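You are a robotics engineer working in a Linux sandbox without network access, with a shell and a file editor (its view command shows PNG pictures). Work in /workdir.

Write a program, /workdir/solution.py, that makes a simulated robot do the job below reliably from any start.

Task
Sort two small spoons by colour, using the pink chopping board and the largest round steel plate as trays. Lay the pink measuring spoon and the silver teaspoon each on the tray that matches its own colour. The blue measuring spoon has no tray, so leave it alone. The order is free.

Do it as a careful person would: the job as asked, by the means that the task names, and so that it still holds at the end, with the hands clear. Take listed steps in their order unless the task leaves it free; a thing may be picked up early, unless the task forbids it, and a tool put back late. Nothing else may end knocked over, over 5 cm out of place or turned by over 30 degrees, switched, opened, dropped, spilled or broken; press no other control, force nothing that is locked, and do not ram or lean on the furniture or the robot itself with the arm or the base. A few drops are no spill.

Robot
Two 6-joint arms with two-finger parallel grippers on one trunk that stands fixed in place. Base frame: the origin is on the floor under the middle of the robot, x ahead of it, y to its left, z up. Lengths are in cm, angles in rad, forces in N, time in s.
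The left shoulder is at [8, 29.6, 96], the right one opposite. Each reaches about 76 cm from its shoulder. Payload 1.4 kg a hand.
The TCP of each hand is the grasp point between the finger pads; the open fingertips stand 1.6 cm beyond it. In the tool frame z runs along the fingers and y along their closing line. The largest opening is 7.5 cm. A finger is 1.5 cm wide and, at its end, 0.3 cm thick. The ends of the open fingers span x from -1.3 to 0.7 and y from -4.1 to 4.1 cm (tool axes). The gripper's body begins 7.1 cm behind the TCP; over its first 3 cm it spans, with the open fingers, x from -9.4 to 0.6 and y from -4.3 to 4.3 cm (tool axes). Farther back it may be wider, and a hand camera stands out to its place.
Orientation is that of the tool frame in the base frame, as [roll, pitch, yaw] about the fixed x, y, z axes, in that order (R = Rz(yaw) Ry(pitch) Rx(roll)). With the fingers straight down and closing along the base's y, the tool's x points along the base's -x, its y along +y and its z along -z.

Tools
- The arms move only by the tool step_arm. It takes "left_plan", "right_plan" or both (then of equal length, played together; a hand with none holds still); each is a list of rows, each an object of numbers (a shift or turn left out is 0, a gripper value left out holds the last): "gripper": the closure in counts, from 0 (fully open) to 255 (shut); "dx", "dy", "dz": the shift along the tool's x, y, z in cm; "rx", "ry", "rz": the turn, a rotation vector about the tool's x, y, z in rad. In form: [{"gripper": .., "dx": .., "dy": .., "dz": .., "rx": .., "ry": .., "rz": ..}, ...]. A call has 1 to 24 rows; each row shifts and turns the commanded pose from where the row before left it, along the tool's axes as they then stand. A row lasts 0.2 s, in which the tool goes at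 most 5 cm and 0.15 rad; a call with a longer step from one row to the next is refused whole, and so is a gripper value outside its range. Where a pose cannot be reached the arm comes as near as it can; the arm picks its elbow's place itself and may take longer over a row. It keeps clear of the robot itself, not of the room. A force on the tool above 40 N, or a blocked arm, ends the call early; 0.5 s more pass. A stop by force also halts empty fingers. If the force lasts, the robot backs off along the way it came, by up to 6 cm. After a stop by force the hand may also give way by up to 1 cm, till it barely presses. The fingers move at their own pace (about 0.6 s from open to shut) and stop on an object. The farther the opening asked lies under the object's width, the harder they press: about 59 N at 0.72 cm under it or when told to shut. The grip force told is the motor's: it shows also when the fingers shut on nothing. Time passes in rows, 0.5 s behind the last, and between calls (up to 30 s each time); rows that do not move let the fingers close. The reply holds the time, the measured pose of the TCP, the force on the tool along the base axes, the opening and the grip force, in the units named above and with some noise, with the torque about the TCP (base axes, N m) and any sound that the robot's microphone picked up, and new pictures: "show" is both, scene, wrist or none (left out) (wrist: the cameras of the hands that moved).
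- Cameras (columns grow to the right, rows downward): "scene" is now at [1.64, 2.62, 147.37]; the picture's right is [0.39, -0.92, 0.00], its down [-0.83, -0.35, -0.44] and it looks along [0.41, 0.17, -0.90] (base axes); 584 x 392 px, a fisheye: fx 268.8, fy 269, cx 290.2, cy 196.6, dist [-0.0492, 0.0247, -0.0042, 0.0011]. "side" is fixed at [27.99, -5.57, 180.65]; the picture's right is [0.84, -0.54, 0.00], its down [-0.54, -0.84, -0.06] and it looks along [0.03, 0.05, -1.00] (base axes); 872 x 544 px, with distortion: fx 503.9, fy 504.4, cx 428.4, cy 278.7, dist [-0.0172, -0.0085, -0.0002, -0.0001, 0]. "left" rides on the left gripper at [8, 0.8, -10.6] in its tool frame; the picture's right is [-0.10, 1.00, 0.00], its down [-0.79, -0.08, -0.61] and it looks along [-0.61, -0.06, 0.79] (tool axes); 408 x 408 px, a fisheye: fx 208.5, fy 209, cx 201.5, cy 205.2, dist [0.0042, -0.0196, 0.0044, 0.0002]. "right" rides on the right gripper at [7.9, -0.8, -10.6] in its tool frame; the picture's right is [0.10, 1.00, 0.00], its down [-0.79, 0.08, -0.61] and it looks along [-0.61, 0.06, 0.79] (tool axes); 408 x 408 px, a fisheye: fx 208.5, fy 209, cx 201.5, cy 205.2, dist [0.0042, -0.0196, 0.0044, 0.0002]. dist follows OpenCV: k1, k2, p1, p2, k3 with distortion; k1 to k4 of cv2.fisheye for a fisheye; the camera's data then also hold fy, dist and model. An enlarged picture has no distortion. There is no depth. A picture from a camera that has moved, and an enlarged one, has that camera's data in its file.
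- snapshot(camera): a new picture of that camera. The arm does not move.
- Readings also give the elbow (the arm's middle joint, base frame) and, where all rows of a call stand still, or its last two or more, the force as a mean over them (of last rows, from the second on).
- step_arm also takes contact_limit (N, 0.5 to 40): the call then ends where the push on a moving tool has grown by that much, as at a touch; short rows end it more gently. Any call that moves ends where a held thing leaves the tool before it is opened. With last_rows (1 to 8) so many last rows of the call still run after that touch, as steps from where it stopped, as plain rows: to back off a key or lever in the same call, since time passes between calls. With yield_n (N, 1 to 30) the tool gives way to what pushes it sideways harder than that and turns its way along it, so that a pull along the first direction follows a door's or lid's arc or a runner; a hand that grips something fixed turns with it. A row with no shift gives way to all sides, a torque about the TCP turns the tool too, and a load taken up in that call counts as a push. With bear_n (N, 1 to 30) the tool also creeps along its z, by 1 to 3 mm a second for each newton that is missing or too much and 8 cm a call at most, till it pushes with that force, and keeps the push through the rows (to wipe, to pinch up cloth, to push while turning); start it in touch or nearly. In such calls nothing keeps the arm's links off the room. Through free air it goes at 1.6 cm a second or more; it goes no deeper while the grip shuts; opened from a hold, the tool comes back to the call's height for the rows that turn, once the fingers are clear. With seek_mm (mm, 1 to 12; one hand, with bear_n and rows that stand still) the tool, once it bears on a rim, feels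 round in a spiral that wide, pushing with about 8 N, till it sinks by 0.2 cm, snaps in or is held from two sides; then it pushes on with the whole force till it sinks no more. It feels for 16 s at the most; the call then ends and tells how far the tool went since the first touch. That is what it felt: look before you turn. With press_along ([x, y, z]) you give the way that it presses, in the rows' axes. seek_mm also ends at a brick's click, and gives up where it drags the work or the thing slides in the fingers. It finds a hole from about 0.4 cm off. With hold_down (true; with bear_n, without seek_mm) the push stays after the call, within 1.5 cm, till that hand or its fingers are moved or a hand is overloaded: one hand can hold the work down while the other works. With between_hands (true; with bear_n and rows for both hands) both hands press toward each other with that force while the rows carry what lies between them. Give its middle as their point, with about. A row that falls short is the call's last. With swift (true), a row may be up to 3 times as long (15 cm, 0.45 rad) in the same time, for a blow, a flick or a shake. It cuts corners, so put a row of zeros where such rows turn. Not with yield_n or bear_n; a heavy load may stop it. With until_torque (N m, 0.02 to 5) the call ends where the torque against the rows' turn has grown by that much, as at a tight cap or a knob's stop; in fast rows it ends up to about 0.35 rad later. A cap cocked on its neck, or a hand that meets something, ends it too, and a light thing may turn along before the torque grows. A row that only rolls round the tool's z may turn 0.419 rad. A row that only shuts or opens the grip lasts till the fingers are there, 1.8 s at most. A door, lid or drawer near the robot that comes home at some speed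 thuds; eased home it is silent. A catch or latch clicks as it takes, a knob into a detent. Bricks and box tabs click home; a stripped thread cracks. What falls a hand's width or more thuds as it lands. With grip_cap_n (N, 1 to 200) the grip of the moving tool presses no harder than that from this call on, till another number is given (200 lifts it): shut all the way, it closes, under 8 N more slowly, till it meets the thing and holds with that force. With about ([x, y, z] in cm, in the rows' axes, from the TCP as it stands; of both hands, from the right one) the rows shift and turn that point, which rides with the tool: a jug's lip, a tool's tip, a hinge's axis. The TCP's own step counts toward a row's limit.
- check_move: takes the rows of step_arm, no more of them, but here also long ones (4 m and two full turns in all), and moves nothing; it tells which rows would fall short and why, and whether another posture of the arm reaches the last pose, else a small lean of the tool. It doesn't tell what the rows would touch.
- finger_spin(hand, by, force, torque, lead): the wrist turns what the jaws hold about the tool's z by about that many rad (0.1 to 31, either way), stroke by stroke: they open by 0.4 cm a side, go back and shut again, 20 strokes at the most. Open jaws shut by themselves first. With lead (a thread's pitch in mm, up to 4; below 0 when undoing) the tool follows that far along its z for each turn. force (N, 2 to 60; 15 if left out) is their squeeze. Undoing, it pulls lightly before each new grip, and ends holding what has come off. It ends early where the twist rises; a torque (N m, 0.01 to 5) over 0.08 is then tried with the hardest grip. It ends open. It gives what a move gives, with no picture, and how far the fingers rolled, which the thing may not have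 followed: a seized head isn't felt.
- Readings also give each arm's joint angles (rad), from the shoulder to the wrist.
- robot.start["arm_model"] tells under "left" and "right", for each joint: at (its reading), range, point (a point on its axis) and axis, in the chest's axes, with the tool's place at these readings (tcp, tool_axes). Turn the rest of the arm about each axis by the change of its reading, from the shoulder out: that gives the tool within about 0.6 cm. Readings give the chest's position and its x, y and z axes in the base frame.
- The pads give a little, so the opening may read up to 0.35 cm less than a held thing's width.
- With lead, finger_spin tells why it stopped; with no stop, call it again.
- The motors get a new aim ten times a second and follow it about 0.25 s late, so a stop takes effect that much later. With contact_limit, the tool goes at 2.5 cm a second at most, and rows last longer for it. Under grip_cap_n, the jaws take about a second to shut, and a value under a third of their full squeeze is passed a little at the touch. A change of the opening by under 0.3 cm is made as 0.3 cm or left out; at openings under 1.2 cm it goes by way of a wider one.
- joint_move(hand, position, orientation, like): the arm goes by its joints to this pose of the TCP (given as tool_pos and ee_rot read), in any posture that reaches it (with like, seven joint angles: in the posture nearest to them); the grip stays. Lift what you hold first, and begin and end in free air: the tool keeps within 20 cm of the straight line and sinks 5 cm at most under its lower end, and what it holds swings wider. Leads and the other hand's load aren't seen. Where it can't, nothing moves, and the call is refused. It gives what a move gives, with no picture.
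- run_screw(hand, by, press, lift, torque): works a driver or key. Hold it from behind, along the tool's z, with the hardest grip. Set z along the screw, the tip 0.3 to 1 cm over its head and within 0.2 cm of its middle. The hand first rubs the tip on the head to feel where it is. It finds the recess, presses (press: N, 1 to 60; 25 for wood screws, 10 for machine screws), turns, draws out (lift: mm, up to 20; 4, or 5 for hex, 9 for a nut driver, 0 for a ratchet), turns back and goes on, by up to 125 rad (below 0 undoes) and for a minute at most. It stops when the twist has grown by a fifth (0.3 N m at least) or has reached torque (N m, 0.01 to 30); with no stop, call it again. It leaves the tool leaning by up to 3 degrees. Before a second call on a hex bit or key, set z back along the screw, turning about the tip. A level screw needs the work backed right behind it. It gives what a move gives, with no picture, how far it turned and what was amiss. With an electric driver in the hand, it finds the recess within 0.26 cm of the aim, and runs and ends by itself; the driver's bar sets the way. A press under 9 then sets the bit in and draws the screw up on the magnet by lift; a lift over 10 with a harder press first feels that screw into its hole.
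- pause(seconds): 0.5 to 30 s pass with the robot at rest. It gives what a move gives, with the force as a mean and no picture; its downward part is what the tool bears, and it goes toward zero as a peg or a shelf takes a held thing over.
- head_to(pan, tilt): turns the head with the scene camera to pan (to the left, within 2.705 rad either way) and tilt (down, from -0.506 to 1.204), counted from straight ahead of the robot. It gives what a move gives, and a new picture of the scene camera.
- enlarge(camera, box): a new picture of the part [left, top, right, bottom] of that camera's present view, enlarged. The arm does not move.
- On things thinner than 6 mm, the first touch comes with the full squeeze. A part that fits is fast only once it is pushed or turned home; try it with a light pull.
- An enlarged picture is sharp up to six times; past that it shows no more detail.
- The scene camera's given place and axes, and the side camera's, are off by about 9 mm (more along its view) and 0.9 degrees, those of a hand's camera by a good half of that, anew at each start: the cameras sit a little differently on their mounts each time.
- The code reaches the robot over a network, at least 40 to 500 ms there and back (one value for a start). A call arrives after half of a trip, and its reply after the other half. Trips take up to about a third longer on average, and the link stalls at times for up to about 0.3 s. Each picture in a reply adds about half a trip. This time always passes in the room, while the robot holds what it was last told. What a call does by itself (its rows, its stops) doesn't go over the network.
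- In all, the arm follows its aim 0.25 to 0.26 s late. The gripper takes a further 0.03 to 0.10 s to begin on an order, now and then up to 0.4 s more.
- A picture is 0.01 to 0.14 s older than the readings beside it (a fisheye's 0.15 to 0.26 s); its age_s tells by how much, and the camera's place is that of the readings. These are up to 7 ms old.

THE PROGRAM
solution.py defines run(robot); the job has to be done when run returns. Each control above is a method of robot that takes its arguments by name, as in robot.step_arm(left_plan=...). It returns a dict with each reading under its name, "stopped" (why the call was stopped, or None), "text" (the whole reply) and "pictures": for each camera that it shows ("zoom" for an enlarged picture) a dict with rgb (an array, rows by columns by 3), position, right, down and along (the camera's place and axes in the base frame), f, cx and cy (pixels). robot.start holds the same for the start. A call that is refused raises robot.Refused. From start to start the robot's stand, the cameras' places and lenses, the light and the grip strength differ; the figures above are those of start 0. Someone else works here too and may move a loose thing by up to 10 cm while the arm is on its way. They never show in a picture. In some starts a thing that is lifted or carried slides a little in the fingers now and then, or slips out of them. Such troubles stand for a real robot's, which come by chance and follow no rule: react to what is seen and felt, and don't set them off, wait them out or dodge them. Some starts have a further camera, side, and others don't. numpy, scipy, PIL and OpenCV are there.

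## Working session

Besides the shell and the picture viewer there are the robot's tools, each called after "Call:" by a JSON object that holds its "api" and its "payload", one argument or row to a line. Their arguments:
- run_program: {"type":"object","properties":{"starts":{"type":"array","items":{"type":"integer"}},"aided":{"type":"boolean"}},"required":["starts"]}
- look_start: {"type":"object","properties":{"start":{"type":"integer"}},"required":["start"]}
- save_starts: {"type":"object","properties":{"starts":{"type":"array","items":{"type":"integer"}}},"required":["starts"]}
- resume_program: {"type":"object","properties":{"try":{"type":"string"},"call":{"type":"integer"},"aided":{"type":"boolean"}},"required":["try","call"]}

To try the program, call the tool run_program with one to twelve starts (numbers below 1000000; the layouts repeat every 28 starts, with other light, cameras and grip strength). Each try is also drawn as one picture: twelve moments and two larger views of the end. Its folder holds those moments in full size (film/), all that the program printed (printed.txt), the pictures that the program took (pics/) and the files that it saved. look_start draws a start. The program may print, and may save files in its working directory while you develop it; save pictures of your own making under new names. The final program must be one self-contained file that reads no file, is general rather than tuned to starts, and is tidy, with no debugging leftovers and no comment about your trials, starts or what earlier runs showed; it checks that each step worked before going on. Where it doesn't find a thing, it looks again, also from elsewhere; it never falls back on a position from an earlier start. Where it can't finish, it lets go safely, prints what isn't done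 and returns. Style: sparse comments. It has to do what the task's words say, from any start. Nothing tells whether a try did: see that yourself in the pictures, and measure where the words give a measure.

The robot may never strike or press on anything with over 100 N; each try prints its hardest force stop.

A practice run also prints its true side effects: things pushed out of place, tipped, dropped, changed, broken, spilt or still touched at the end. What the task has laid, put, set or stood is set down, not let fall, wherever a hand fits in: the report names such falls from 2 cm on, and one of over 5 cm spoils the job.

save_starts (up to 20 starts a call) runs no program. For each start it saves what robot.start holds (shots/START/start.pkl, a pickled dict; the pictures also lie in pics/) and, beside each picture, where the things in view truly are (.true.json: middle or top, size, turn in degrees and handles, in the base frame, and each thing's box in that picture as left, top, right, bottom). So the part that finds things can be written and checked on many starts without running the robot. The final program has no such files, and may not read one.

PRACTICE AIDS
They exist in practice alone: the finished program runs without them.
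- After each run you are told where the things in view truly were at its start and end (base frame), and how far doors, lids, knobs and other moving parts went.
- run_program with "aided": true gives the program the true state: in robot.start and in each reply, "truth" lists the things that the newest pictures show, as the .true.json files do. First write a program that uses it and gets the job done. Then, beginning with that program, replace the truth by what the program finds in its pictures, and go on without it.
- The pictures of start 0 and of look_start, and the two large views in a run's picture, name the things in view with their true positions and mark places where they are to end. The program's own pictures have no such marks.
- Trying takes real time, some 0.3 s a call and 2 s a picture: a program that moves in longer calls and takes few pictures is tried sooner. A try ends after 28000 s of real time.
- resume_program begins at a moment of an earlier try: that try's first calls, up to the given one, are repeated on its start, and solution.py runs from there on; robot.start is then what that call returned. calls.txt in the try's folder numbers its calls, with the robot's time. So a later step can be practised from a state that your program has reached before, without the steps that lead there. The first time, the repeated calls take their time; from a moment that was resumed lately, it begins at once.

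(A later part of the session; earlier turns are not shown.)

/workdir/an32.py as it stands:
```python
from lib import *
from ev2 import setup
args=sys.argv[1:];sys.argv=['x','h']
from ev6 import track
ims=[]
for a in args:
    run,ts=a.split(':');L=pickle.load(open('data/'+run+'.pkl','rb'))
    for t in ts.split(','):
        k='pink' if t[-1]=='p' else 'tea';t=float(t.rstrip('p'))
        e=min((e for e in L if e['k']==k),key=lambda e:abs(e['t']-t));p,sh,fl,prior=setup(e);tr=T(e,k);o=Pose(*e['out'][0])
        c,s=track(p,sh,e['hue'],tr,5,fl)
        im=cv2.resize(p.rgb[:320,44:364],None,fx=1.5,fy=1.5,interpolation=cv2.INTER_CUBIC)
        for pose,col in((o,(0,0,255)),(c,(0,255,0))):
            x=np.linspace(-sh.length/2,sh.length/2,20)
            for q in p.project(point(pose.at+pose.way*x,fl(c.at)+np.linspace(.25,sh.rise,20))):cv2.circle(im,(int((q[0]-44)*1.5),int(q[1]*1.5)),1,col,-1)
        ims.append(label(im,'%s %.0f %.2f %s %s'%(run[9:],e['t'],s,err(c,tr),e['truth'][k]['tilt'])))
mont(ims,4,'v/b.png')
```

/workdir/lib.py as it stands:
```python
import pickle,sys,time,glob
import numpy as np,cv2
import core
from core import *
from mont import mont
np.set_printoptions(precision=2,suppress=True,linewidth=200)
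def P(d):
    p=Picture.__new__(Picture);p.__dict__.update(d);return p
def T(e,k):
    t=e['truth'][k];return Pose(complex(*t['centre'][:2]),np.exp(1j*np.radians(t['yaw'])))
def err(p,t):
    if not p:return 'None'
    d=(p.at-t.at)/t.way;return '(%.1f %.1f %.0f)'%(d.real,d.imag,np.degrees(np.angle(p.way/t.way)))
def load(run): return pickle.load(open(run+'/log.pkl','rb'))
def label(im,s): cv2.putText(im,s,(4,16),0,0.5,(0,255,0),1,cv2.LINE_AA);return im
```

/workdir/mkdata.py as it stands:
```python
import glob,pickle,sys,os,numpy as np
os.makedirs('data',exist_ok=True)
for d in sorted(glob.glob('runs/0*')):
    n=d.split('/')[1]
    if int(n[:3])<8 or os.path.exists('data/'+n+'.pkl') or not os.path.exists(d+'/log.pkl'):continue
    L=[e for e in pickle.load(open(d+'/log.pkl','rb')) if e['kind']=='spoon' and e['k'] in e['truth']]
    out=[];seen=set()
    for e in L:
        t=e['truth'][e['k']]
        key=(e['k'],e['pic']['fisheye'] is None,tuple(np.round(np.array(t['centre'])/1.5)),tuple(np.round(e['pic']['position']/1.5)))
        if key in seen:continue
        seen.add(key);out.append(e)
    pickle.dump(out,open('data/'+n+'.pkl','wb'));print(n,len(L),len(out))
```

Call:
{"api": "run_program", "payload": {
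  "starts": [14,17,23,25,28,29,31,32,33,34],
  "aided": true
}}

```text
start 14: the program ran to its end; ended at 469 s after 265 calls; force stops 0; side effects: none; picture: runs/013_start14/film.png
truly, at the start (base frame, cm): measuring spoon middle [44.2, 0.7, 77.2], turned -45.0 degrees; chopping board middle [62.9, 19.8, 76.6], turned -45.0 degrees; teaspoon middle [60.8, 17.7, 77.9], turned -45.0 degrees; large steel plate middle [38.9, 0.7, 77.2], turned -45.0 degrees; measuring spoon middle [54.3, -18.9, 76.6], turned -45.0 degrees; small spoon middle [64.9, -15.7, 82.3], turned -134.0 degrees; long spoon middle [66.7, -18.4, 88.0], turned -151.0 degrees; small spoon middle [67.7, -12.5, 81.4], turned 45.0 degrees; long spoon middle [68.5, -18.7, 86.1], turned -116.0 degrees; long spoon middle [70.0, -13.9, 88.0], turned 73.0 degrees; long spoon middle [68.9, -20.4, 88.0], turned -163.0 degrees; cutlery caddy middle [70.2, -17.8, 83.4], turned -45.0 degrees; long spoon middle [71.0, -21.7, 87.0], turned -118.0 degrees; drink stirrer middle [73.1, -16.2, 89.8], turned 56.0 degrees; drink stirrer middle [72.7, -23.5, 88.4], turned -136.0 degrees; long spoon middle [72.8, -24.2, 88.0], turned -97.0 degrees
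truly, at the end (base frame, cm): measuring spoon middle [63.8, 26.7, 78.0], turned 17.0 degrees; chopping board middle [63.0, 19.8, 76.6], turned -45.0 degrees; teaspoon middle [55.5, 18.5, 77.9], turned 0.0 degrees; large steel plate middle [38.7, -0.1, 77.2], turned -47.0 degrees
truly, parts that move: mixer safety pin slides from 0 (shut) to 4 (open) mm: -0 at the start, -0 to -0 on the way, -0 at the end; mixer drive coupling turns from 0 (shut) to 360 (open) degrees: 0 at the start, 0 to 0 on the way, 0 at the end; mixer rotor turns from 0 (shut) to 360 (open) degrees: 0 at the start, 0 to 0 on the way, 0 at the end
Looking again: dropped.
Looking again: the teaspoon is not where it was seen.
Looking again: the teaspoon is not where it was seen.
Looking again: the teaspoon is not where it was seen.
Looking again: the teaspoon is not where it was seen.
Looking again: the teaspoon is not where it was seen.
Looking again: the teaspoon is not where it was seen.
Looking again: the teaspoon is not where it was seen.
Looking again: dropped.
Looking again: dropped.
Not done: the teaspoon is not seen on the plate.

start 17: the program ran to its end; ended at 426 s after 291 calls; force stops 0; side effects: teaspoon was let fall 4 cm into its place; picture: runs/013_start17/film.png
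truly, at the start (base frame, cm): measuring spoon middle [40.6, -2.9, 77.2], turned -45.0 degrees; chopping board middle [59.4, 16.3, 76.6], turned -45.0 degrees; teaspoon middle [57.3, 14.2, 77.9], turned -45.0 degrees; large steel plate middle [35.4, -2.8, 77.2], turned -45.0 degrees; measuring spoon middle [50.7, -22.4, 76.6], turned -45.0 degrees; small spoon middle [61.3, -19.3, 82.3], turned -134.0 degrees; long spoon middle [63.2, -21.9, 88.0], turned -151.0 degrees; small spoon middle [64.1, -16.0, 81.4], turned 45.0 degrees; long spoon middle [66.5, -17.4, 88.0], turned 73.0 degrees; long spoon middle [65.0, -22.2, 86.1], turned -116.0 degrees; long spoon middle [65.4, -23.9, 88.0], turned -163.0 degrees; cutlery caddy middle [66.6, -21.3, 83.4], turned -45.0 degrees; drink stirrer middle [69.5, -19.8, 89.8], turned 56.0 degrees; long spoon middle [67.4, -25.3, 87.0], turned -118.0 degrees; drink stirrer middle [69.2, -27.1, 88.4], turned -136.0 degrees; long spoon middle [70.3, -21.9, 87.4], turned 16.0 degrees
truly, at the end (base frame, cm): measuring spoon middle [58.5, 15.4, 78.1], turned 1.0 degrees; chopping board middle [59.4, 16.3, 76.6], turned -45.0 degrees; teaspoon middle [34.8, -4.8, 77.1], turned -54.0 degrees; large steel plate middle [35.6, -4.8, 77.2], turned -50.0 degrees; measuring spoon middle [50.7, -22.4, 76.6], turned -45.0 degrees; long spoon middle [63.2, -21.9, 88.0], turned -151.0 degrees
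truly, parts that move: mixer safety pin slides from 0 (shut) to 4 (open) mm: -0 at the start, -0 to -0 on the way, -0 at the end; mixer drive coupling turns from 0 (shut) to 360 (open) degrees: 0 at the start, 0 to 0 on the way, 0 at the end
Looking again: dropped.
Looking again: the teaspoon is not where it was seen.
Looking again: dropped.
Looking again: dropped.
Looking again: dropped.
Done: both spoons lie on their trays.

start 23: the program ran to its end; ended at 495 s after 255 calls; force stops 0; side effects: none; picture: runs/013_start23/film.png
truly, at the start (base frame, cm): measuring spoon middle [40.6, -2.9, 77.2], turned -45.0 degrees; chopping board middle [59.4, 16.3, 76.6], turned -45.0 degrees; teaspoon middle [57.3, 14.2, 77.9], turned -45.0 degrees; large steel plate middle [35.4, -2.8, 77.2], turned -45.0 degrees; measuring spoon middle [50.7, -22.4, 76.6], turned -45.0 degrees; small spoon middle [61.3, -19.3, 82.3], turned -134.0 degrees; long spoon middle [63.2, -21.9, 88.0], turned -151.0 degrees; small spoon middle [64.1, -16.0, 81.4], turned 45.0 degrees; long spoon middle [66.5, -17.4, 88.0], turned 73.0 degrees; long spoon middle [65.0, -22.2, 86.1], turned -116.0 degrees; long spoon middle [65.4, -23.9, 88.0], turned -163.0 degrees; cutlery caddy middle [66.6, -21.3, 83.4], turned -45.0 degrees; drink stirrer middle [69.5, -19.8, 89.8], turned 56.0 degrees; long spoon middle [67.4, -25.3, 87.0], turned -118.0 degrees; long spoon middle [70.3, -21.9, 87.4], turned 16.0 degrees; drink stirrer middle [69.2, -27.1, 88.4], turned -136.0 degrees
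truly, at the end (base frame, cm): measuring spoon middle [57.6, 16.0, 78.1], turned -4.0 degrees; chopping board middle [59.4, 16.3, 76.6], turned -45.0 degrees; teaspoon middle [42.9, 3.6, 78.0], turned 5.0 degrees; large steel plate middle [35.2, -3.9, 77.2], turned -48.0 degrees; measuring spoon middle [50.7, -22.4, 76.6], turned -45.0 degrees
truly, parts that move: mixer rotor turns from 0 (shut) to 360 (open) degrees: 0 at the start, 0 to 0 on the way, 0 at the end
Looking again: dropped.
Looking again: the teaspoon is not where it was seen.
Looking again: the teaspoon is not where it was seen.
Looking again: the teaspoon is not where it was seen.
Looking again: the teaspoon is not where it was seen.
Looking again: the teaspoon is not where it was seen.
Looking again: the teaspoon is not where it was seen.
Looking again: the teaspoon is not where it was seen.
Looking again: dropped.
Looking again: the fingers did not shut on the handle of the pink measuring spoon.
Looking again: the pink measuring spoon slipped out of the fingers.
Not done: the teaspoon is not seen on the plate.

start 25: the program ran to its end; ended at 500 s after 278 calls; force stops 0; side effects: none; picture: runs/013_start25/film.png
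truly, at the start (base frame, cm): measuring spoon middle [40.6, -2.9, 77.2], turned -45.0 degrees; chopping board middle [59.4, 16.3, 76.6], turned -45.0 degrees; teaspoon middle [57.3, 14.2, 77.9], turned -45.0 degrees; large steel plate middle [35.4, -2.8, 77.2], turned -45.0 degrees; measuring spoon middle [50.7, -22.4, 76.6], turned -45.0 degrees; long spoon middle [63.2, -21.9, 88.0], turned -151.0 degrees; long spoon middle [65.4, -23.9, 88.0], turned -163.0 degrees; long spoon middle [65.0, -22.2, 86.1], turned -116.0 degrees; long spoon middle [67.4, -25.3, 87.0], turned -118.0 degrees; small spoon middle [61.3, -19.3, 82.3], turned -134.0 degrees; drink stirrer middle [69.2, -27.1, 88.4], turned -136.0 degrees; long spoon middle [69.2, -27.8, 88.0], turned -97.0 degrees
truly, at the end (base frame, cm): measuring spoon middle [59.2, 15.7, 78.1], turned -18.0 degrees; chopping board middle [59.4, 16.3, 76.6], turned -45.0 degrees; teaspoon middle [33.1, -2.2, 77.1], turned -56.0 degrees; large steel plate middle [35.5, -2.0, 77.2], turned -40.0 degrees; measuring spoon middle [50.7, -22.4, 76.6], turned -45.0 degrees; long spoon middle [63.2, -21.9, 88.0], turned -151.0 degrees
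truly, parts that move: mixer rotor turns from 0 (shut) to 360 (open) degrees: 0 at the start, 0 to 0 on the way, 0 at the end
Looking again: dropped.
Looking again: dropped.
Looking again: a move with a spoon in hand did not end as planned.
Looking again: dropped.
Done: both spoons lie on their trays.

start 28: the program ran to its end; ended at 477 s after 284 calls; force stops 0; side effects: none; picture: runs/013_start28/film.png
truly, at the start (base frame, cm): measuring spoon middle [37.1, 0.7, 77.2], turned -45.0 degrees; chopping board middle [55.9, 19.8, 76.6], turned -45.0 degrees; teaspoon middle [53.7, 17.7, 77.9], turned -45.0 degrees; large steel plate middle [31.8, 0.7, 77.2], turned -45.0 degrees; measuring spoon middle [47.2, -18.9, 76.6], turned -45.0 degrees; small spoon middle [57.8, -15.7, 82.3], turned -134.0 degrees; long spoon middle [59.7, -18.4, 88.0], turned -151.0 degrees; small spoon middle [60.6, -12.5, 81.4], turned 45.0 degrees; long spoon middle [63.0, -13.9, 88.0], turned 73.0 degrees; long spoon middle [61.5, -18.7, 86.1], turned -116.0 degrees; long spoon middle [61.9, -20.4, 88.0], turned -163.0 degrees; cutlery caddy middle [63.1, -17.8, 83.4], turned -45.0 degrees; long spoon middle [63.9, -21.8, 87.0], turned -118.0 degrees; drink stirrer middle [66.0, -16.3, 89.8], turned 56.0 degrees; drink stirrer middle [65.7, -23.6, 88.4], turned -136.0 degrees; long spoon middle [66.7, -18.4, 87.4], turned 16.0 degrees
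truly, at the end (base frame, cm): measuring spoon middle [55.8, 19.7, 77.6], turned 33.0 degrees; chopping board middle [55.9, 19.8, 76.6], turned -45.0 degrees; teaspoon middle [31.8, -1.3, 77.1], turned -42.0 degrees; large steel plate middle [31.8, 0.6, 77.2], turned -45.0 degrees; measuring spoon middle [47.2, -18.9, 76.6], turned -45.0 degrees; long spoon middle [59.7, -18.4, 88.0], turned -151.0 degrees; long spoon middle [61.9, -20.4, 88.0], turned -163.0 degrees
truly, parts that move: mixer rotor turns from 0 (shut) to 360 (open) degrees: 0 at the start, 0 to 0 on the way, 0 at the end
Looking again: dropped.
Looking again: dropped.
Looking again: dropped.
Looking again: dropped.
Looking again: the pink measuring spoon slipped out of the fingers.
Done: both spoons lie on their trays.

start 29: the program ran to its end; ended at 429 s after 250 calls; force stops 0; side effects: none; picture: runs/013_start29/film.png
truly, at the start (base frame, cm): measuring spoon middle [44.2, 0.7, 77.2], turned -45.0 degrees; chopping board middle [62.9, 19.8, 76.6], turned -45.0 degrees; teaspoon middle [60.8, 17.7, 77.9], turned -45.0 degrees; large steel plate middle [38.9, 0.7, 77.2], turned -45.0 degrees; measuring spoon middle [54.3, -18.9, 76.6], turned -45.0 degrees; small spoon middle [64.9, -15.7, 82.3], turned -134.0 degrees; long spoon middle [66.7, -18.4, 88.0], turned -151.0 degrees; long spoon middle [68.5, -18.7, 86.1], turned -116.0 degrees; long spoon middle [70.0, -13.9, 88.0], turned 73.0 degrees; long spoon middle [68.9, -20.4, 88.0], turned -163.0 degrees; cutlery caddy middle [70.2, -17.8, 83.4], turned -45.0 degrees; long spoon middle [71.0, -21.7, 87.0], turned -118.0 degrees; drink stirrer middle [73.1, -16.2, 89.8], turned 56.0 degrees;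 drink stirrer middle [72.7, -23.5, 88.4], turned -136.0 degrees; long spoon middle [73.8, -18.3, 87.4], turned 16.0 degrees; long spoon middle [72.8, -24.2, 88.0], turned -97.0 degrees
truly, at the end (base frame, cm): measuring spoon middle [58.7, 20.7, 78.1], turned 40.0 degrees; chopping board middle [63.0, 19.8, 76.6], turned -45.0 degrees; teaspoon middle [37.0, -1.3, 77.1], turned -56.0 degrees; large steel plate middle [38.8, -0.9, 77.2], turned -49.0 degrees
truly, parts that move: mixer rotor turns from 0 (shut) to 360 (open) degrees: 0 at the start, 0 to 0 on the way, 0 at the end
Looking again: dropped.
Looking again: dropped.
Looking again: dropped.
Looking again: dropped.
Done: both spoons lie on their trays.

start 31: the program ran to its end; ended at 381 s after 249 calls; force stops 0; side effects: none; picture: runs/013_start31/film.png
truly, at the start (base frame, cm): measuring spoon middle [37.1, 0.7, 77.2], turned -45.0 degrees; chopping board middle [55.9, 19.8, 76.6], turned -45.0 degrees; teaspoon middle [53.7, 17.7, 77.9], turned -45.0 degrees; large steel plate middle [31.8, 0.7, 77.2], turned -45.0 degrees; measuring spoon middle [47.2, -18.9, 76.6], turned -45.0 degrees; long spoon middle [61.9, -20.4, 88.0], turned -163.0 degrees; long spoon middle [59.7, -18.4, 88.0], turned -151.0 degrees; drink stirrer middle [65.7, -23.5, 88.4], turned -136.0 degrees; long spoon middle [65.7, -24.2, 88.0], turned -97.0 degrees; long spoon middle [63.9, -21.7, 87.0], turned -118.0 degrees; long spoon middle [61.5, -18.7, 86.1], turned -116.0 degrees; small spoon middle [57.8, -15.7, 82.3], turned -134.0 degrees; cutlery caddy middle [63.1, -17.8, 83.4], turned -45.0 degrees; long spoon middle [66.7, -18.3, 87.4], turned 16.0 degrees; drink stirrer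 middle [66.0, -16.3, 89.8], turned 56.0 degrees; long spoon middle [68.7, -20.5, 87.5], turned 24.0 degrees
truly, at the end (base frame, cm): measuring spoon middle [56.3, 19.8, 78.1], turned 21.0 degrees; chopping board middle [55.9, 19.8, 76.6], turned -45.0 degrees; teaspoon middle [29.8, -0.3, 77.1], turned -40.0 degrees; large steel plate middle [32.4, 0.7, 77.2], turned -47.0 degrees; measuring spoon middle [47.2, -18.9, 76.6], turned -45.0 degrees
truly, parts that move: mixer safety pin slides from 0 (shut) to 4 (open) mm: -0 at the start, -0 to -0 on the way, -0 at the end; mixer drive coupling turns from 0 (shut) to 360 (open) degrees: 0 at the start, 0 to 0 on the way, 0 at the end
Looking again: the teaspoon slipped out of the fingers.
Looking again: dropped.
Looking again: dropped.
Looking again: dropped.
Done: both spoons lie on their trays.

start 32: the program ran to its end; ended at 502 s after 295 calls; force stops 0; side effects: none; picture: runs/013_start32/film.png
truly, at the start (base frame, cm): measuring spoon middle [44.2, 0.7, 77.2], turned -45.0 degrees; chopping board middle [62.9, 19.8, 76.6], turned -45.0 degrees; teaspoon middle [60.8, 17.7, 77.9], turned -45.0 degrees; large steel plate middle [38.9, 0.7, 77.2], turned -45.0 degrees; measuring spoon middle [54.3, -18.9, 76.6], turned -45.0 degrees; small spoon middle [64.9, -15.7, 82.3], turned -134.0 degrees; long spoon middle [66.7, -18.4, 88.0], turned -151.0 degrees; long spoon middle [68.5, -18.7, 86.1], turned -116.0 degrees; long spoon middle [70.0, -13.9, 88.0], turned 73.0 degrees; long spoon middle [68.9, -20.4, 88.0], turned -163.0 degrees; cutlery caddy middle [70.2, -17.8, 83.4], turned -45.0 degrees; long spoon middle [71.0, -21.7, 87.0], turned -118.0 degrees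; drink stirrer middle [73.1, -16.2, 89.8], turned 56.0 degrees; drink stirrer middle [72.7, -23.5, 88.4], turned -136.0 degrees; long spoon middle [72.8, -24.2, 88.0], turned -97.0 degrees; long spoon middle [73.8, -18.3, 87.4], turned 16.0 degrees
truly, at the end (base frame, cm): measuring spoon middle [56.9, 19.0, 78.1], turned 16.0 degrees; chopping board middle [62.9, 19.8, 76.6], turned -45.0 degrees; teaspoon middle [38.0, -1.8, 77.1], turned -68.0 degrees; large steel plate middle [38.8, -2.9, 77.2], turned -58.0 degrees
truly, parts that move: mixer safety pin slides from 0 (shut) to 4 (open) mm: -0 at the start, -0 to -0 on the way, -0 at the end; mixer drive coupling turns from 0 (shut) to 360 (open) degrees: 0 at the start, 0 to 0 on the way, 0 at the end
Looking again: dropped.
Looking again: dropped.
Looking again: dropped.
Looking again: dropped.
Looking again: a move with a spoon in hand did not end as planned.
Done: both spoons lie on their trays.

start 33: the program ran to its end; ended at 399 s after 231 calls; force stops 0; side effects: measuring spoon was let fall 3 cm into its place; picture: runs/013_start33/film.png
truly, at the start (base frame, cm): measuring spoon middle [40.6, -2.9, 77.2], turned -45.0 degrees; chopping board middle [59.4, 16.3, 76.6], turned -45.0 degrees; teaspoon middle [57.3, 14.1, 77.9], turned -45.0 degrees; large steel plate middle [35.4, -2.8, 77.2], turned -45.0 degrees; measuring spoon middle [50.7, -22.5, 76.6], turned -45.0 degrees; long spoon middle [63.2, -21.9, 88.0], turned -151.0 degrees; small spoon middle [61.3, -19.3, 82.3], turned -134.0 degrees; long spoon middle [66.5, -17.4, 88.0], turned 73.0 degrees; long spoon middle [65.0, -22.3, 86.1], turned -116.0 degrees; long spoon middle [65.4, -24.0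, 88.0], turned -163.0 degrees; small spoon middle [64.1, -16.1, 81.4], turned 45.0 degrees
truly, at the end (base frame, cm): measuring spoon middle [45.2, 4.8, 78.6], turned -3.0 degrees; chopping board middle [59.4, 16.2, 76.6], turned -45.0 degrees; teaspoon middle [33.1, -4.2, 77.1], turned -38.0 degrees; large steel plate middle [36.1, -3.9, 77.2], turned -50.0 degrees; measuring spoon middle [50.7, -22.5, 76.6], turned -45.0 degrees; long spoon middle [63.2, -21.9, 88.0], turned -151.0 degrees
truly, parts that move: mixer safety pin slides from 0 (shut) to 4 (open) mm: -0 at the start, -0 to -0 on the way, -0 at the end; mixer drive coupling turns from 0 (shut) to 360 (open) degrees: 0 at the start, 0 to 0 on the way, 0 at the end
Looking again: dropped.
Looking again: dropped.
Looking again: dropped.
Looking again: dropped.
Looking again: the fingers cannot get at the pink measuring spoon.
Looking again: the fingers cannot get at the pink measuring spoon.
Looking again: the fingers cannot get at the pink measuring spoon.
Looking again: the fingers cannot get at the pink measuring spoon.
Looking again: the fingers cannot get at the pink measuring spoon.
Looking again: the fingers cannot get at the pink measuring spoon.
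Not done: the pink measuring spoon is not seen on the board.

start 34: the program ran to its end; ended at 353 s after 240 calls; force stops 0; side effects: none; picture: runs/013_start34/film.png
truly, at the start (base frame, cm): measuring spoon middle [37.1, 0.7, 77.2], turned -45.0 degrees; chopping board middle [55.9, 19.8, 76.6], turned -45.0 degrees; teaspoon middle [53.7, 17.7, 77.9], turned -45.0 degrees; large steel plate middle [31.8, 0.7, 77.2], turned -45.0 degrees; measuring spoon middle [47.2, -18.9, 76.6], turned -45.0 degrees; long spoon middle [59.7, -18.4, 88.0], turned -151.0 degrees; long spoon middle [61.9, -20.4, 88.0], turned -163.0 degrees; long spoon middle [61.5, -18.7, 86.1], turned -116.0 degrees; long spoon middle [63.9, -21.7, 87.0], turned -118.0 degrees; drink stirrer middle [65.7, -23.5, 88.4], turned -136.0 degrees; long spoon middle [65.7, -24.2, 88.0], turned -97.0 degrees; small spoon middle [57.8, -15.7, 82.3], turned -134.0 degrees; cutlery caddy middle [63.1, -17.8, 83.4], turned -45.0 degrees; long spoon middle [63.0, -13.9, 88.0], turned 73.0 degrees
truly, at the end (base frame, cm): measuring spoon middle [55.2, 20.3, 78.1], turned 19.0 degrees; chopping board middle [55.9, 19.8, 76.6], turned -45.0 degrees; teaspoon middle [30.9, -1.2, 77.1], turned -55.0 degrees; large steel plate middle [32.8, -1.3, 77.2], turned -50.0 degrees; measuring spoon middle [47.2, -18.9, 76.6], turned -45.0 degrees; long spoon middle [59.7, -18.4, 88.0], turned -151.0 degrees; long spoon middle [61.9, -20.4, 88.0], turned -163.0 degrees
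truly, parts that move: mixer drive coupling turns from 0 (shut) to 360 (open) degrees: 0 at the start, 0 to 0 on the way, 0 at the end
Looking again: dropped.
Looking again: dropped.
Looking again: dropped.
Looking again: dropped.
Done: both spoons lie on their trays.
```

```bash
cd /workdir && for r in 14 23 17; do echo == $r; grep -E "track|spoon |DROP|TRUTH tea|>>|plan " runs/013_start$r/trace.txt | grep -v PLAN_ | head -34 | cut -c1-120; done; echo == 33; grep -E "track|spoon |DROP|TRUTH p|>>|plan " runs/013_start33/trace.txt | grep -v PLAN_ | tail -36 | head -20 | cut -c1-120
```

```text
== 14
   0.0       TRUTH tea [60.8, 17.7, 77.9] -45.0 0 [77.2, 78.6]
   8.2 spoon tea zoom (61.9 18.3 -42) 3.85 err(0.3 1.2 3) 9.6s
   8.2 spoon pink zoom (45.2 1.0 -46) 3.98 err(0.4 0.9 -1) 8.1s
  22.2   plan (61.2+18.9j) -42.0 [26.] (3.4,) 0.1s
  25.1 track tea hand (60.9 17.4 -48) 3.63 err(0.3 -0.1 -3) 0.3s
  25.1   plan (60.3+18.1j) -48.0 [26.] (3.4,) 0.1s
  27.7       TRUTH tea [52.8, 13.5, 77.9] -57.0 13 [76.9, 79.0]
  27.7 track tea hand (52.6 13.5 -60) 2.96 err(-0.1 -0.1 -3) 0.2s
  27.7   plan (52.1+14.3j) -60.0 [18.] (3.4,) 0.0s
  30.6 track tea hand (52.8 13.2 -59) 3.60 err(0.2 -0.2 -2) 0.3s
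  30.6   plan (52.3+14j) -59.0 [18.] (3.4,) 0.0s
  33.2 track tea hand (52.9 13.2 -60) 3.67 err(0.3 -0.1 -3) 0.2s
  46.3 track tea hand (52.8 13.4 -59) 3.65 err(0.0 -0.1 -2) 0.2s
  49.8   plan (37.4+0.7j) -59.0 [] () 0.0s
  64.7 DROP teaspoon r 6.7
  67.6 >> Looking again: dropped.
  74.3       TRUTH tea [43.7, 6.0, 78.2] 27.0 24 [75.9, 80.5]
  74.3 spoon tea zoom (45.2 6.4 23) 3.08 err(1.5 -0.3 -4) 8.0s
  74.3 spoon pink zoom (45.3 1.1 -46) 3.83 err(0.5 1.0 -1) 5.5s
  74.3   plan (44.3+6j) 23.0 [18.] (3.4,) 0.0s
  87.7 track tea hand (45.6 6.8 16) 1.96 err(2.0 -0.1 -11) 0.2s
  87.7 >> Looking again: the teaspoon is not where it was seen.
  92.4 spoon tea zoom (45.2 6.4 23) 3.06 err(1.5 -0.3 -4) 3.8s
  92.4 spoon pink zoom (45.3 1.1 -46) 3.85 err(0.5 1.0 -1) 2.6s
  92.4   plan (44.3+6j) 23.0 [18.] (3.4,) 0.0s
 104.1 track tea hand (45.7 6.9 16) 2.12 err(2.2 -0.1 -11) 0.5s
 104.1 >> Looking again: the teaspoon is not where it was seen.
 109.0 spoon tea zoom (45.2 6.4 23) 3.08 err(1.5 -0.3 -4) 3.6s
 109.0 spoon pink zoom (45.3 1.0 -46) 3.87 err(0.5 1.0 -1) 2.9s
 109.0   plan (44.3+6j) 23.0 [18.] (3.4,) 0.0s
 121.0 track tea hand (45.6 6.9 16) 2.13 err(2.1 -0.1 -11) 0.5s
 121.0 >> Looking again: the teaspoon is not where it was seen.
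 125.8 spoon tea zoom (45.1 6.4 23) 3.06 err(1.5 -0.3 -4) 4.6s
 125.8 spoon pink zoom (45.2 1.1 -46) 3.83 err(0.5 1.0 -1) 4.3s
== 23
   0.0       TRUTH tea [57.3, 14.2, 77.9] -45.0 0 [77.2, 78.6]
   6.5 spoon tea zoom (57.5 14.2 -44) 3.88 err(0.2 0.2 1) 10.6s
   6.5 spoon pink zoom (40.4 -2.7 -48) 3.91 err(-0.3 0.0 -3) 7.9s
  20.9   plan (56.9+14.8j) -44.0 [20.] (3.4,) 0.0s
  23.7 track tea hand (57.7 14.0 -46) 3.65 err(0.5 0.1 -1) 0.2s
  23.7   plan (57.1+14.6j) -46.0 [22.] (3.4,) 0.0s
  26.4 track tea hand (57.6 13.9 -46) 4.04 err(0.4 0.0 -1) 0.2s
  40.6 track tea hand (57.3 14.3 -46) 3.91 err(-0.1 0.1 -1) 0.2s
  44.0   plan (33-3.1j) -61.0 [] () 0.0s
  55.5 DROP teaspoon r 10.8
  58.8 >> Looking again: dropped.
  65.8       TRUTH tea [43.3, 4.6, 78.0] 15.0 5 [77.0, 79.1]
  65.8 spoon tea zoom (43.3 4.7 13) 2.87 err(-0.0 0.1 -2) 3.4s
  65.8 spoon pink zoom (40.4 -2.7 -48) 3.93 err(-0.3 0.0 -3) 4.5s
  65.8   plan (38.5+3.5j) 13.0 [18.] (3.4,) 0.0s
  79.3 track tea hand (44.5 5.3 13) 2.21 err(1.4 0.4 -2) 0.7s
  79.3 >> Looking again: the teaspoon is not where it was seen.
  86.7 spoon tea zoom (43.4 4.7 13) 2.88 err(0.1 0.1 -2) 3.4s
  86.7 spoon pink zoom (40.5 -2.6 -48) 3.94 err(-0.3 0.1 -3) 2.7s
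  86.7   plan (38.6+3.6j) 13.0 [18.] (3.4,) 0.0s
  98.5 track tea hand (44.6 5.3 13) 2.10 err(1.5 0.4 -2) 0.4s
  98.5 >> Looking again: the teaspoon is not where it was seen.
 105.9 spoon tea zoom (43.2 4.7 14) 2.88 err(-0.1 0.1 -1) 3.5s
 105.9 spoon pink zoom (40.3 -2.6 -48) 3.96 err(-0.4 -0.0 -3) 2.7s
 105.9   plan (38.4+3.6j) 14.0 [18.] (3.4,) 0.0s
 118.0 track tea hand (44.3 5.6 16) 1.74 err(1.2 0.7 1) 0.4s
 118.0 >> Looking again: the teaspoon is not where it was seen.
 125.7 spoon tea zoom (43.4 4.7 13) 2.89 err(0.1 0.1 -2) 5.8s
 125.7 spoon pink zoom (40.5 -2.7 -48) 3.95 err(-0.3 0.1 -3) 4.5s
 125.7   plan (38.6+3.5j) 13.0 [18.] (3.4,) 0.0s
 138.1 track tea hand (44.6 5.3 14) 2.05 err(1.4 0.4 -1) 0.3s
 138.1 >> Looking again: the teaspoon is not where it was seen.
 144.5 spoon tea zoom (43.4 4.7 13) 2.89 err(0.1 0.1 -2) 3.4s
 144.5 spoon pink zoom (40.5 -2.6 -48) 3.97 err(-0.3 0.1 -3) 2.8s
== 17
   0.0       TRUTH tea [57.3, 14.2, 77.9] -45.0 0 [77.2, 78.6]
   6.9 spoon tea zoom (57.8 13.9 -43) 3.98 err(0.6 0.1 2) 9.5s
   6.9 spoon pink zoom (41.7 -3.9 -47) 3.01 err(1.5 0.1 -2) 10.1s
  20.8   plan (57.2+14.5j) -43.0 [22.] (3.4,) 0.0s
  23.4 track tea hand (57.7 13.8 -46) 4.04 err(0.6 0.1 -1) 0.2s
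  23.4   plan (57.1+14.5j) -46.0 [22.] (3.4,) 0.0s
  25.9 track tea hand (57.8 14.1 -46) 4.29 err(0.4 0.2 -1) 0.3s
  37.7 track tea hand (57.2 14.8 -45) 4.44 err(-0.5 0.3 -0) 0.2s
  40.9   plan (33.7-4.1j) -61.0 [] () 0.0s
  50.2 DROP teaspoon r 13.9
  53.9 >> Looking again: dropped.
  59.1       TRUTH tea [45.9, 4.9, 78.3] 31.0 9 [76.8, 79.8]
  59.1 spoon tea zoom (46.6 4.3 33) 3.03 err(0.3 -0.9 2) 3.1s
  59.1 spoon pink zoom (42.0 -4.1 -47) 2.98 err(1.8 0.1 -2) 2.8s
  59.1   plan (47.5+4.9j) 33.0 [18.] (3.4,) 0.0s
  71.5 track tea hand (46.1 5.7 30) 3.04 err(0.6 0.6 -1) 0.5s
  71.5   plan (47.1+6.3j) 30.0 [18.] (3.4,) 0.0s
  74.1 track tea hand (46.3 5.8 30) 3.43 err(0.8 0.6 -1) 0.6s
  74.1   plan (41.6+3.1j) 30.0 [18.] (3.4,) 0.0s
  76.9 track tea hand (46.2 5.7 31) 2.81 err(0.7 0.5 -0) 0.6s
  90.7 track tea hand (47.1 6.1 30) 2.24 err(1.6 0.4 -1) 0.2s
  90.7 >> Looking again: the teaspoon is not where it was seen.
  98.8 spoon tea zoom (46.5 4.3 33) 2.92 err(0.2 -0.8 2) 5.3s
  98.8 spoon pink zoom (42.0 -4.1 -46) 2.97 err(1.9 0.1 -1) 2.9s
  98.8   plan (47.5+4.9j) 33.0 [18.] (3.4,) 0.0s
 110.5 track tea hand (46.1 5.6 30) 3.21 err(0.6 0.5 -1) 0.2s
 110.5   plan (47.1+6.2j) 30.0 [18.] (3.4,) 0.0s
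 113.1 track tea hand (46.2 5.8 30) 3.34 err(0.8 0.6 -1) 0.2s
 127.9 track tea hand (46.7 5.9 30) 3.23 err(1.2 0.5 -1) 0.6s
 131.2   plan (35.5+1.1j) 30.0 [] () 0.0s
 137.7 DROP teaspoon r 4.8
 140.5 >> Looking again: dropped.
 145.7       TRUTH tea [37.5, 0.9, 77.1] 24.0 18 [76.0, 78.3]
 145.7 spoon tea zoom (37.9 0.3 22) 3.23 err(0.2 -0.7 -2) 3.5s
== 33
 284.6 >> Looking again: dropped.
 289.6       TRUTH pink [45.2, 4.8, 78.6] -3.0 7 [76.9, 80.4]
 289.6       TRUTH plate [36.1, -3.9, 77.2] -50.0 0 [76.0, 78.4]
 289.6 spoon tea zoom (33.1 -4.1 -35) 3.93 err(-0.1 0.1 3) 7.3s
 289.6 spoon pink zoom (46.5 5.2 -2) 3.88 err(1.3 0.4 1) 3.8s
 289.6   plan (47.6+5.1j) -2.0 [18.] (2.3,) 0.0s
 303.1 track pink hand (45.9 5.2 -6) 4.16 err(0.6 0.4 -3) 0.3s
 303.1 >> Looking again: the fingers cannot get at the pink measuring spoon.
 307.6 spoon tea zoom (33.1 -4.1 -36) 3.95 err(-0.0 0.1 2) 4.8s
 307.6 spoon pink zoom (46.5 5.2 -2) 3.87 err(1.3 0.4 1) 2.8s
 307.6   plan (47.6+5.1j) -2.0 [18.] (2.3,) 0.0s
 319.6 track pink hand (45.8 5.3 -5) 4.16 err(0.5 0.6 -2) 0.2s
 319.6 >> Looking again: the fingers cannot get at the pink measuring spoon.
 324.2 spoon tea zoom (33.1 -4.1 -35) 3.94 err(-0.1 0.1 3) 6.8s
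 324.2 spoon pink zoom (46.5 5.2 -2) 3.88 err(1.3 0.4 1) 3.4s
 324.2   plan (47.6+5.1j) -2.0 [18.] (2.3,) 0.0s
 336.7 track pink hand (46.1 5.3 -5) 4.19 err(0.8 0.5 -2) 0.2s
 336.7 >> Looking again: the fingers cannot get at the pink measuring spoon.
 341.4 spoon tea zoom (33.1 -4.1 -35) 3.94 err(-0.1 0.1 3) 3.6s
 341.4 spoon pink zoom (46.5 5.2 -2) 3.87 err(1.3 0.4 1) 2.8s
```

```bash
cd /workdir && python3 mkdata.py && python3 an32.py 013_start14:88,104 013_start23:79,118 013_start17:77,91 013_start33:303p,320p && cp v/b.png v/c.png && python3 an31.py 013_start14:88,74 013_start23:79,118 013_start17:91 013_start33:290p
```

```text
013_start14 56 33
013_start17 39 29
013_start23 60 35
013_start25 36 30
013_start28 43 34
013_start29 36 31
013_start31 35 29
013_start32 37 32
013_start33 51 30
013_start34 32 28
2.06 1.51 1.57 1.63 1.54 1.16 
```

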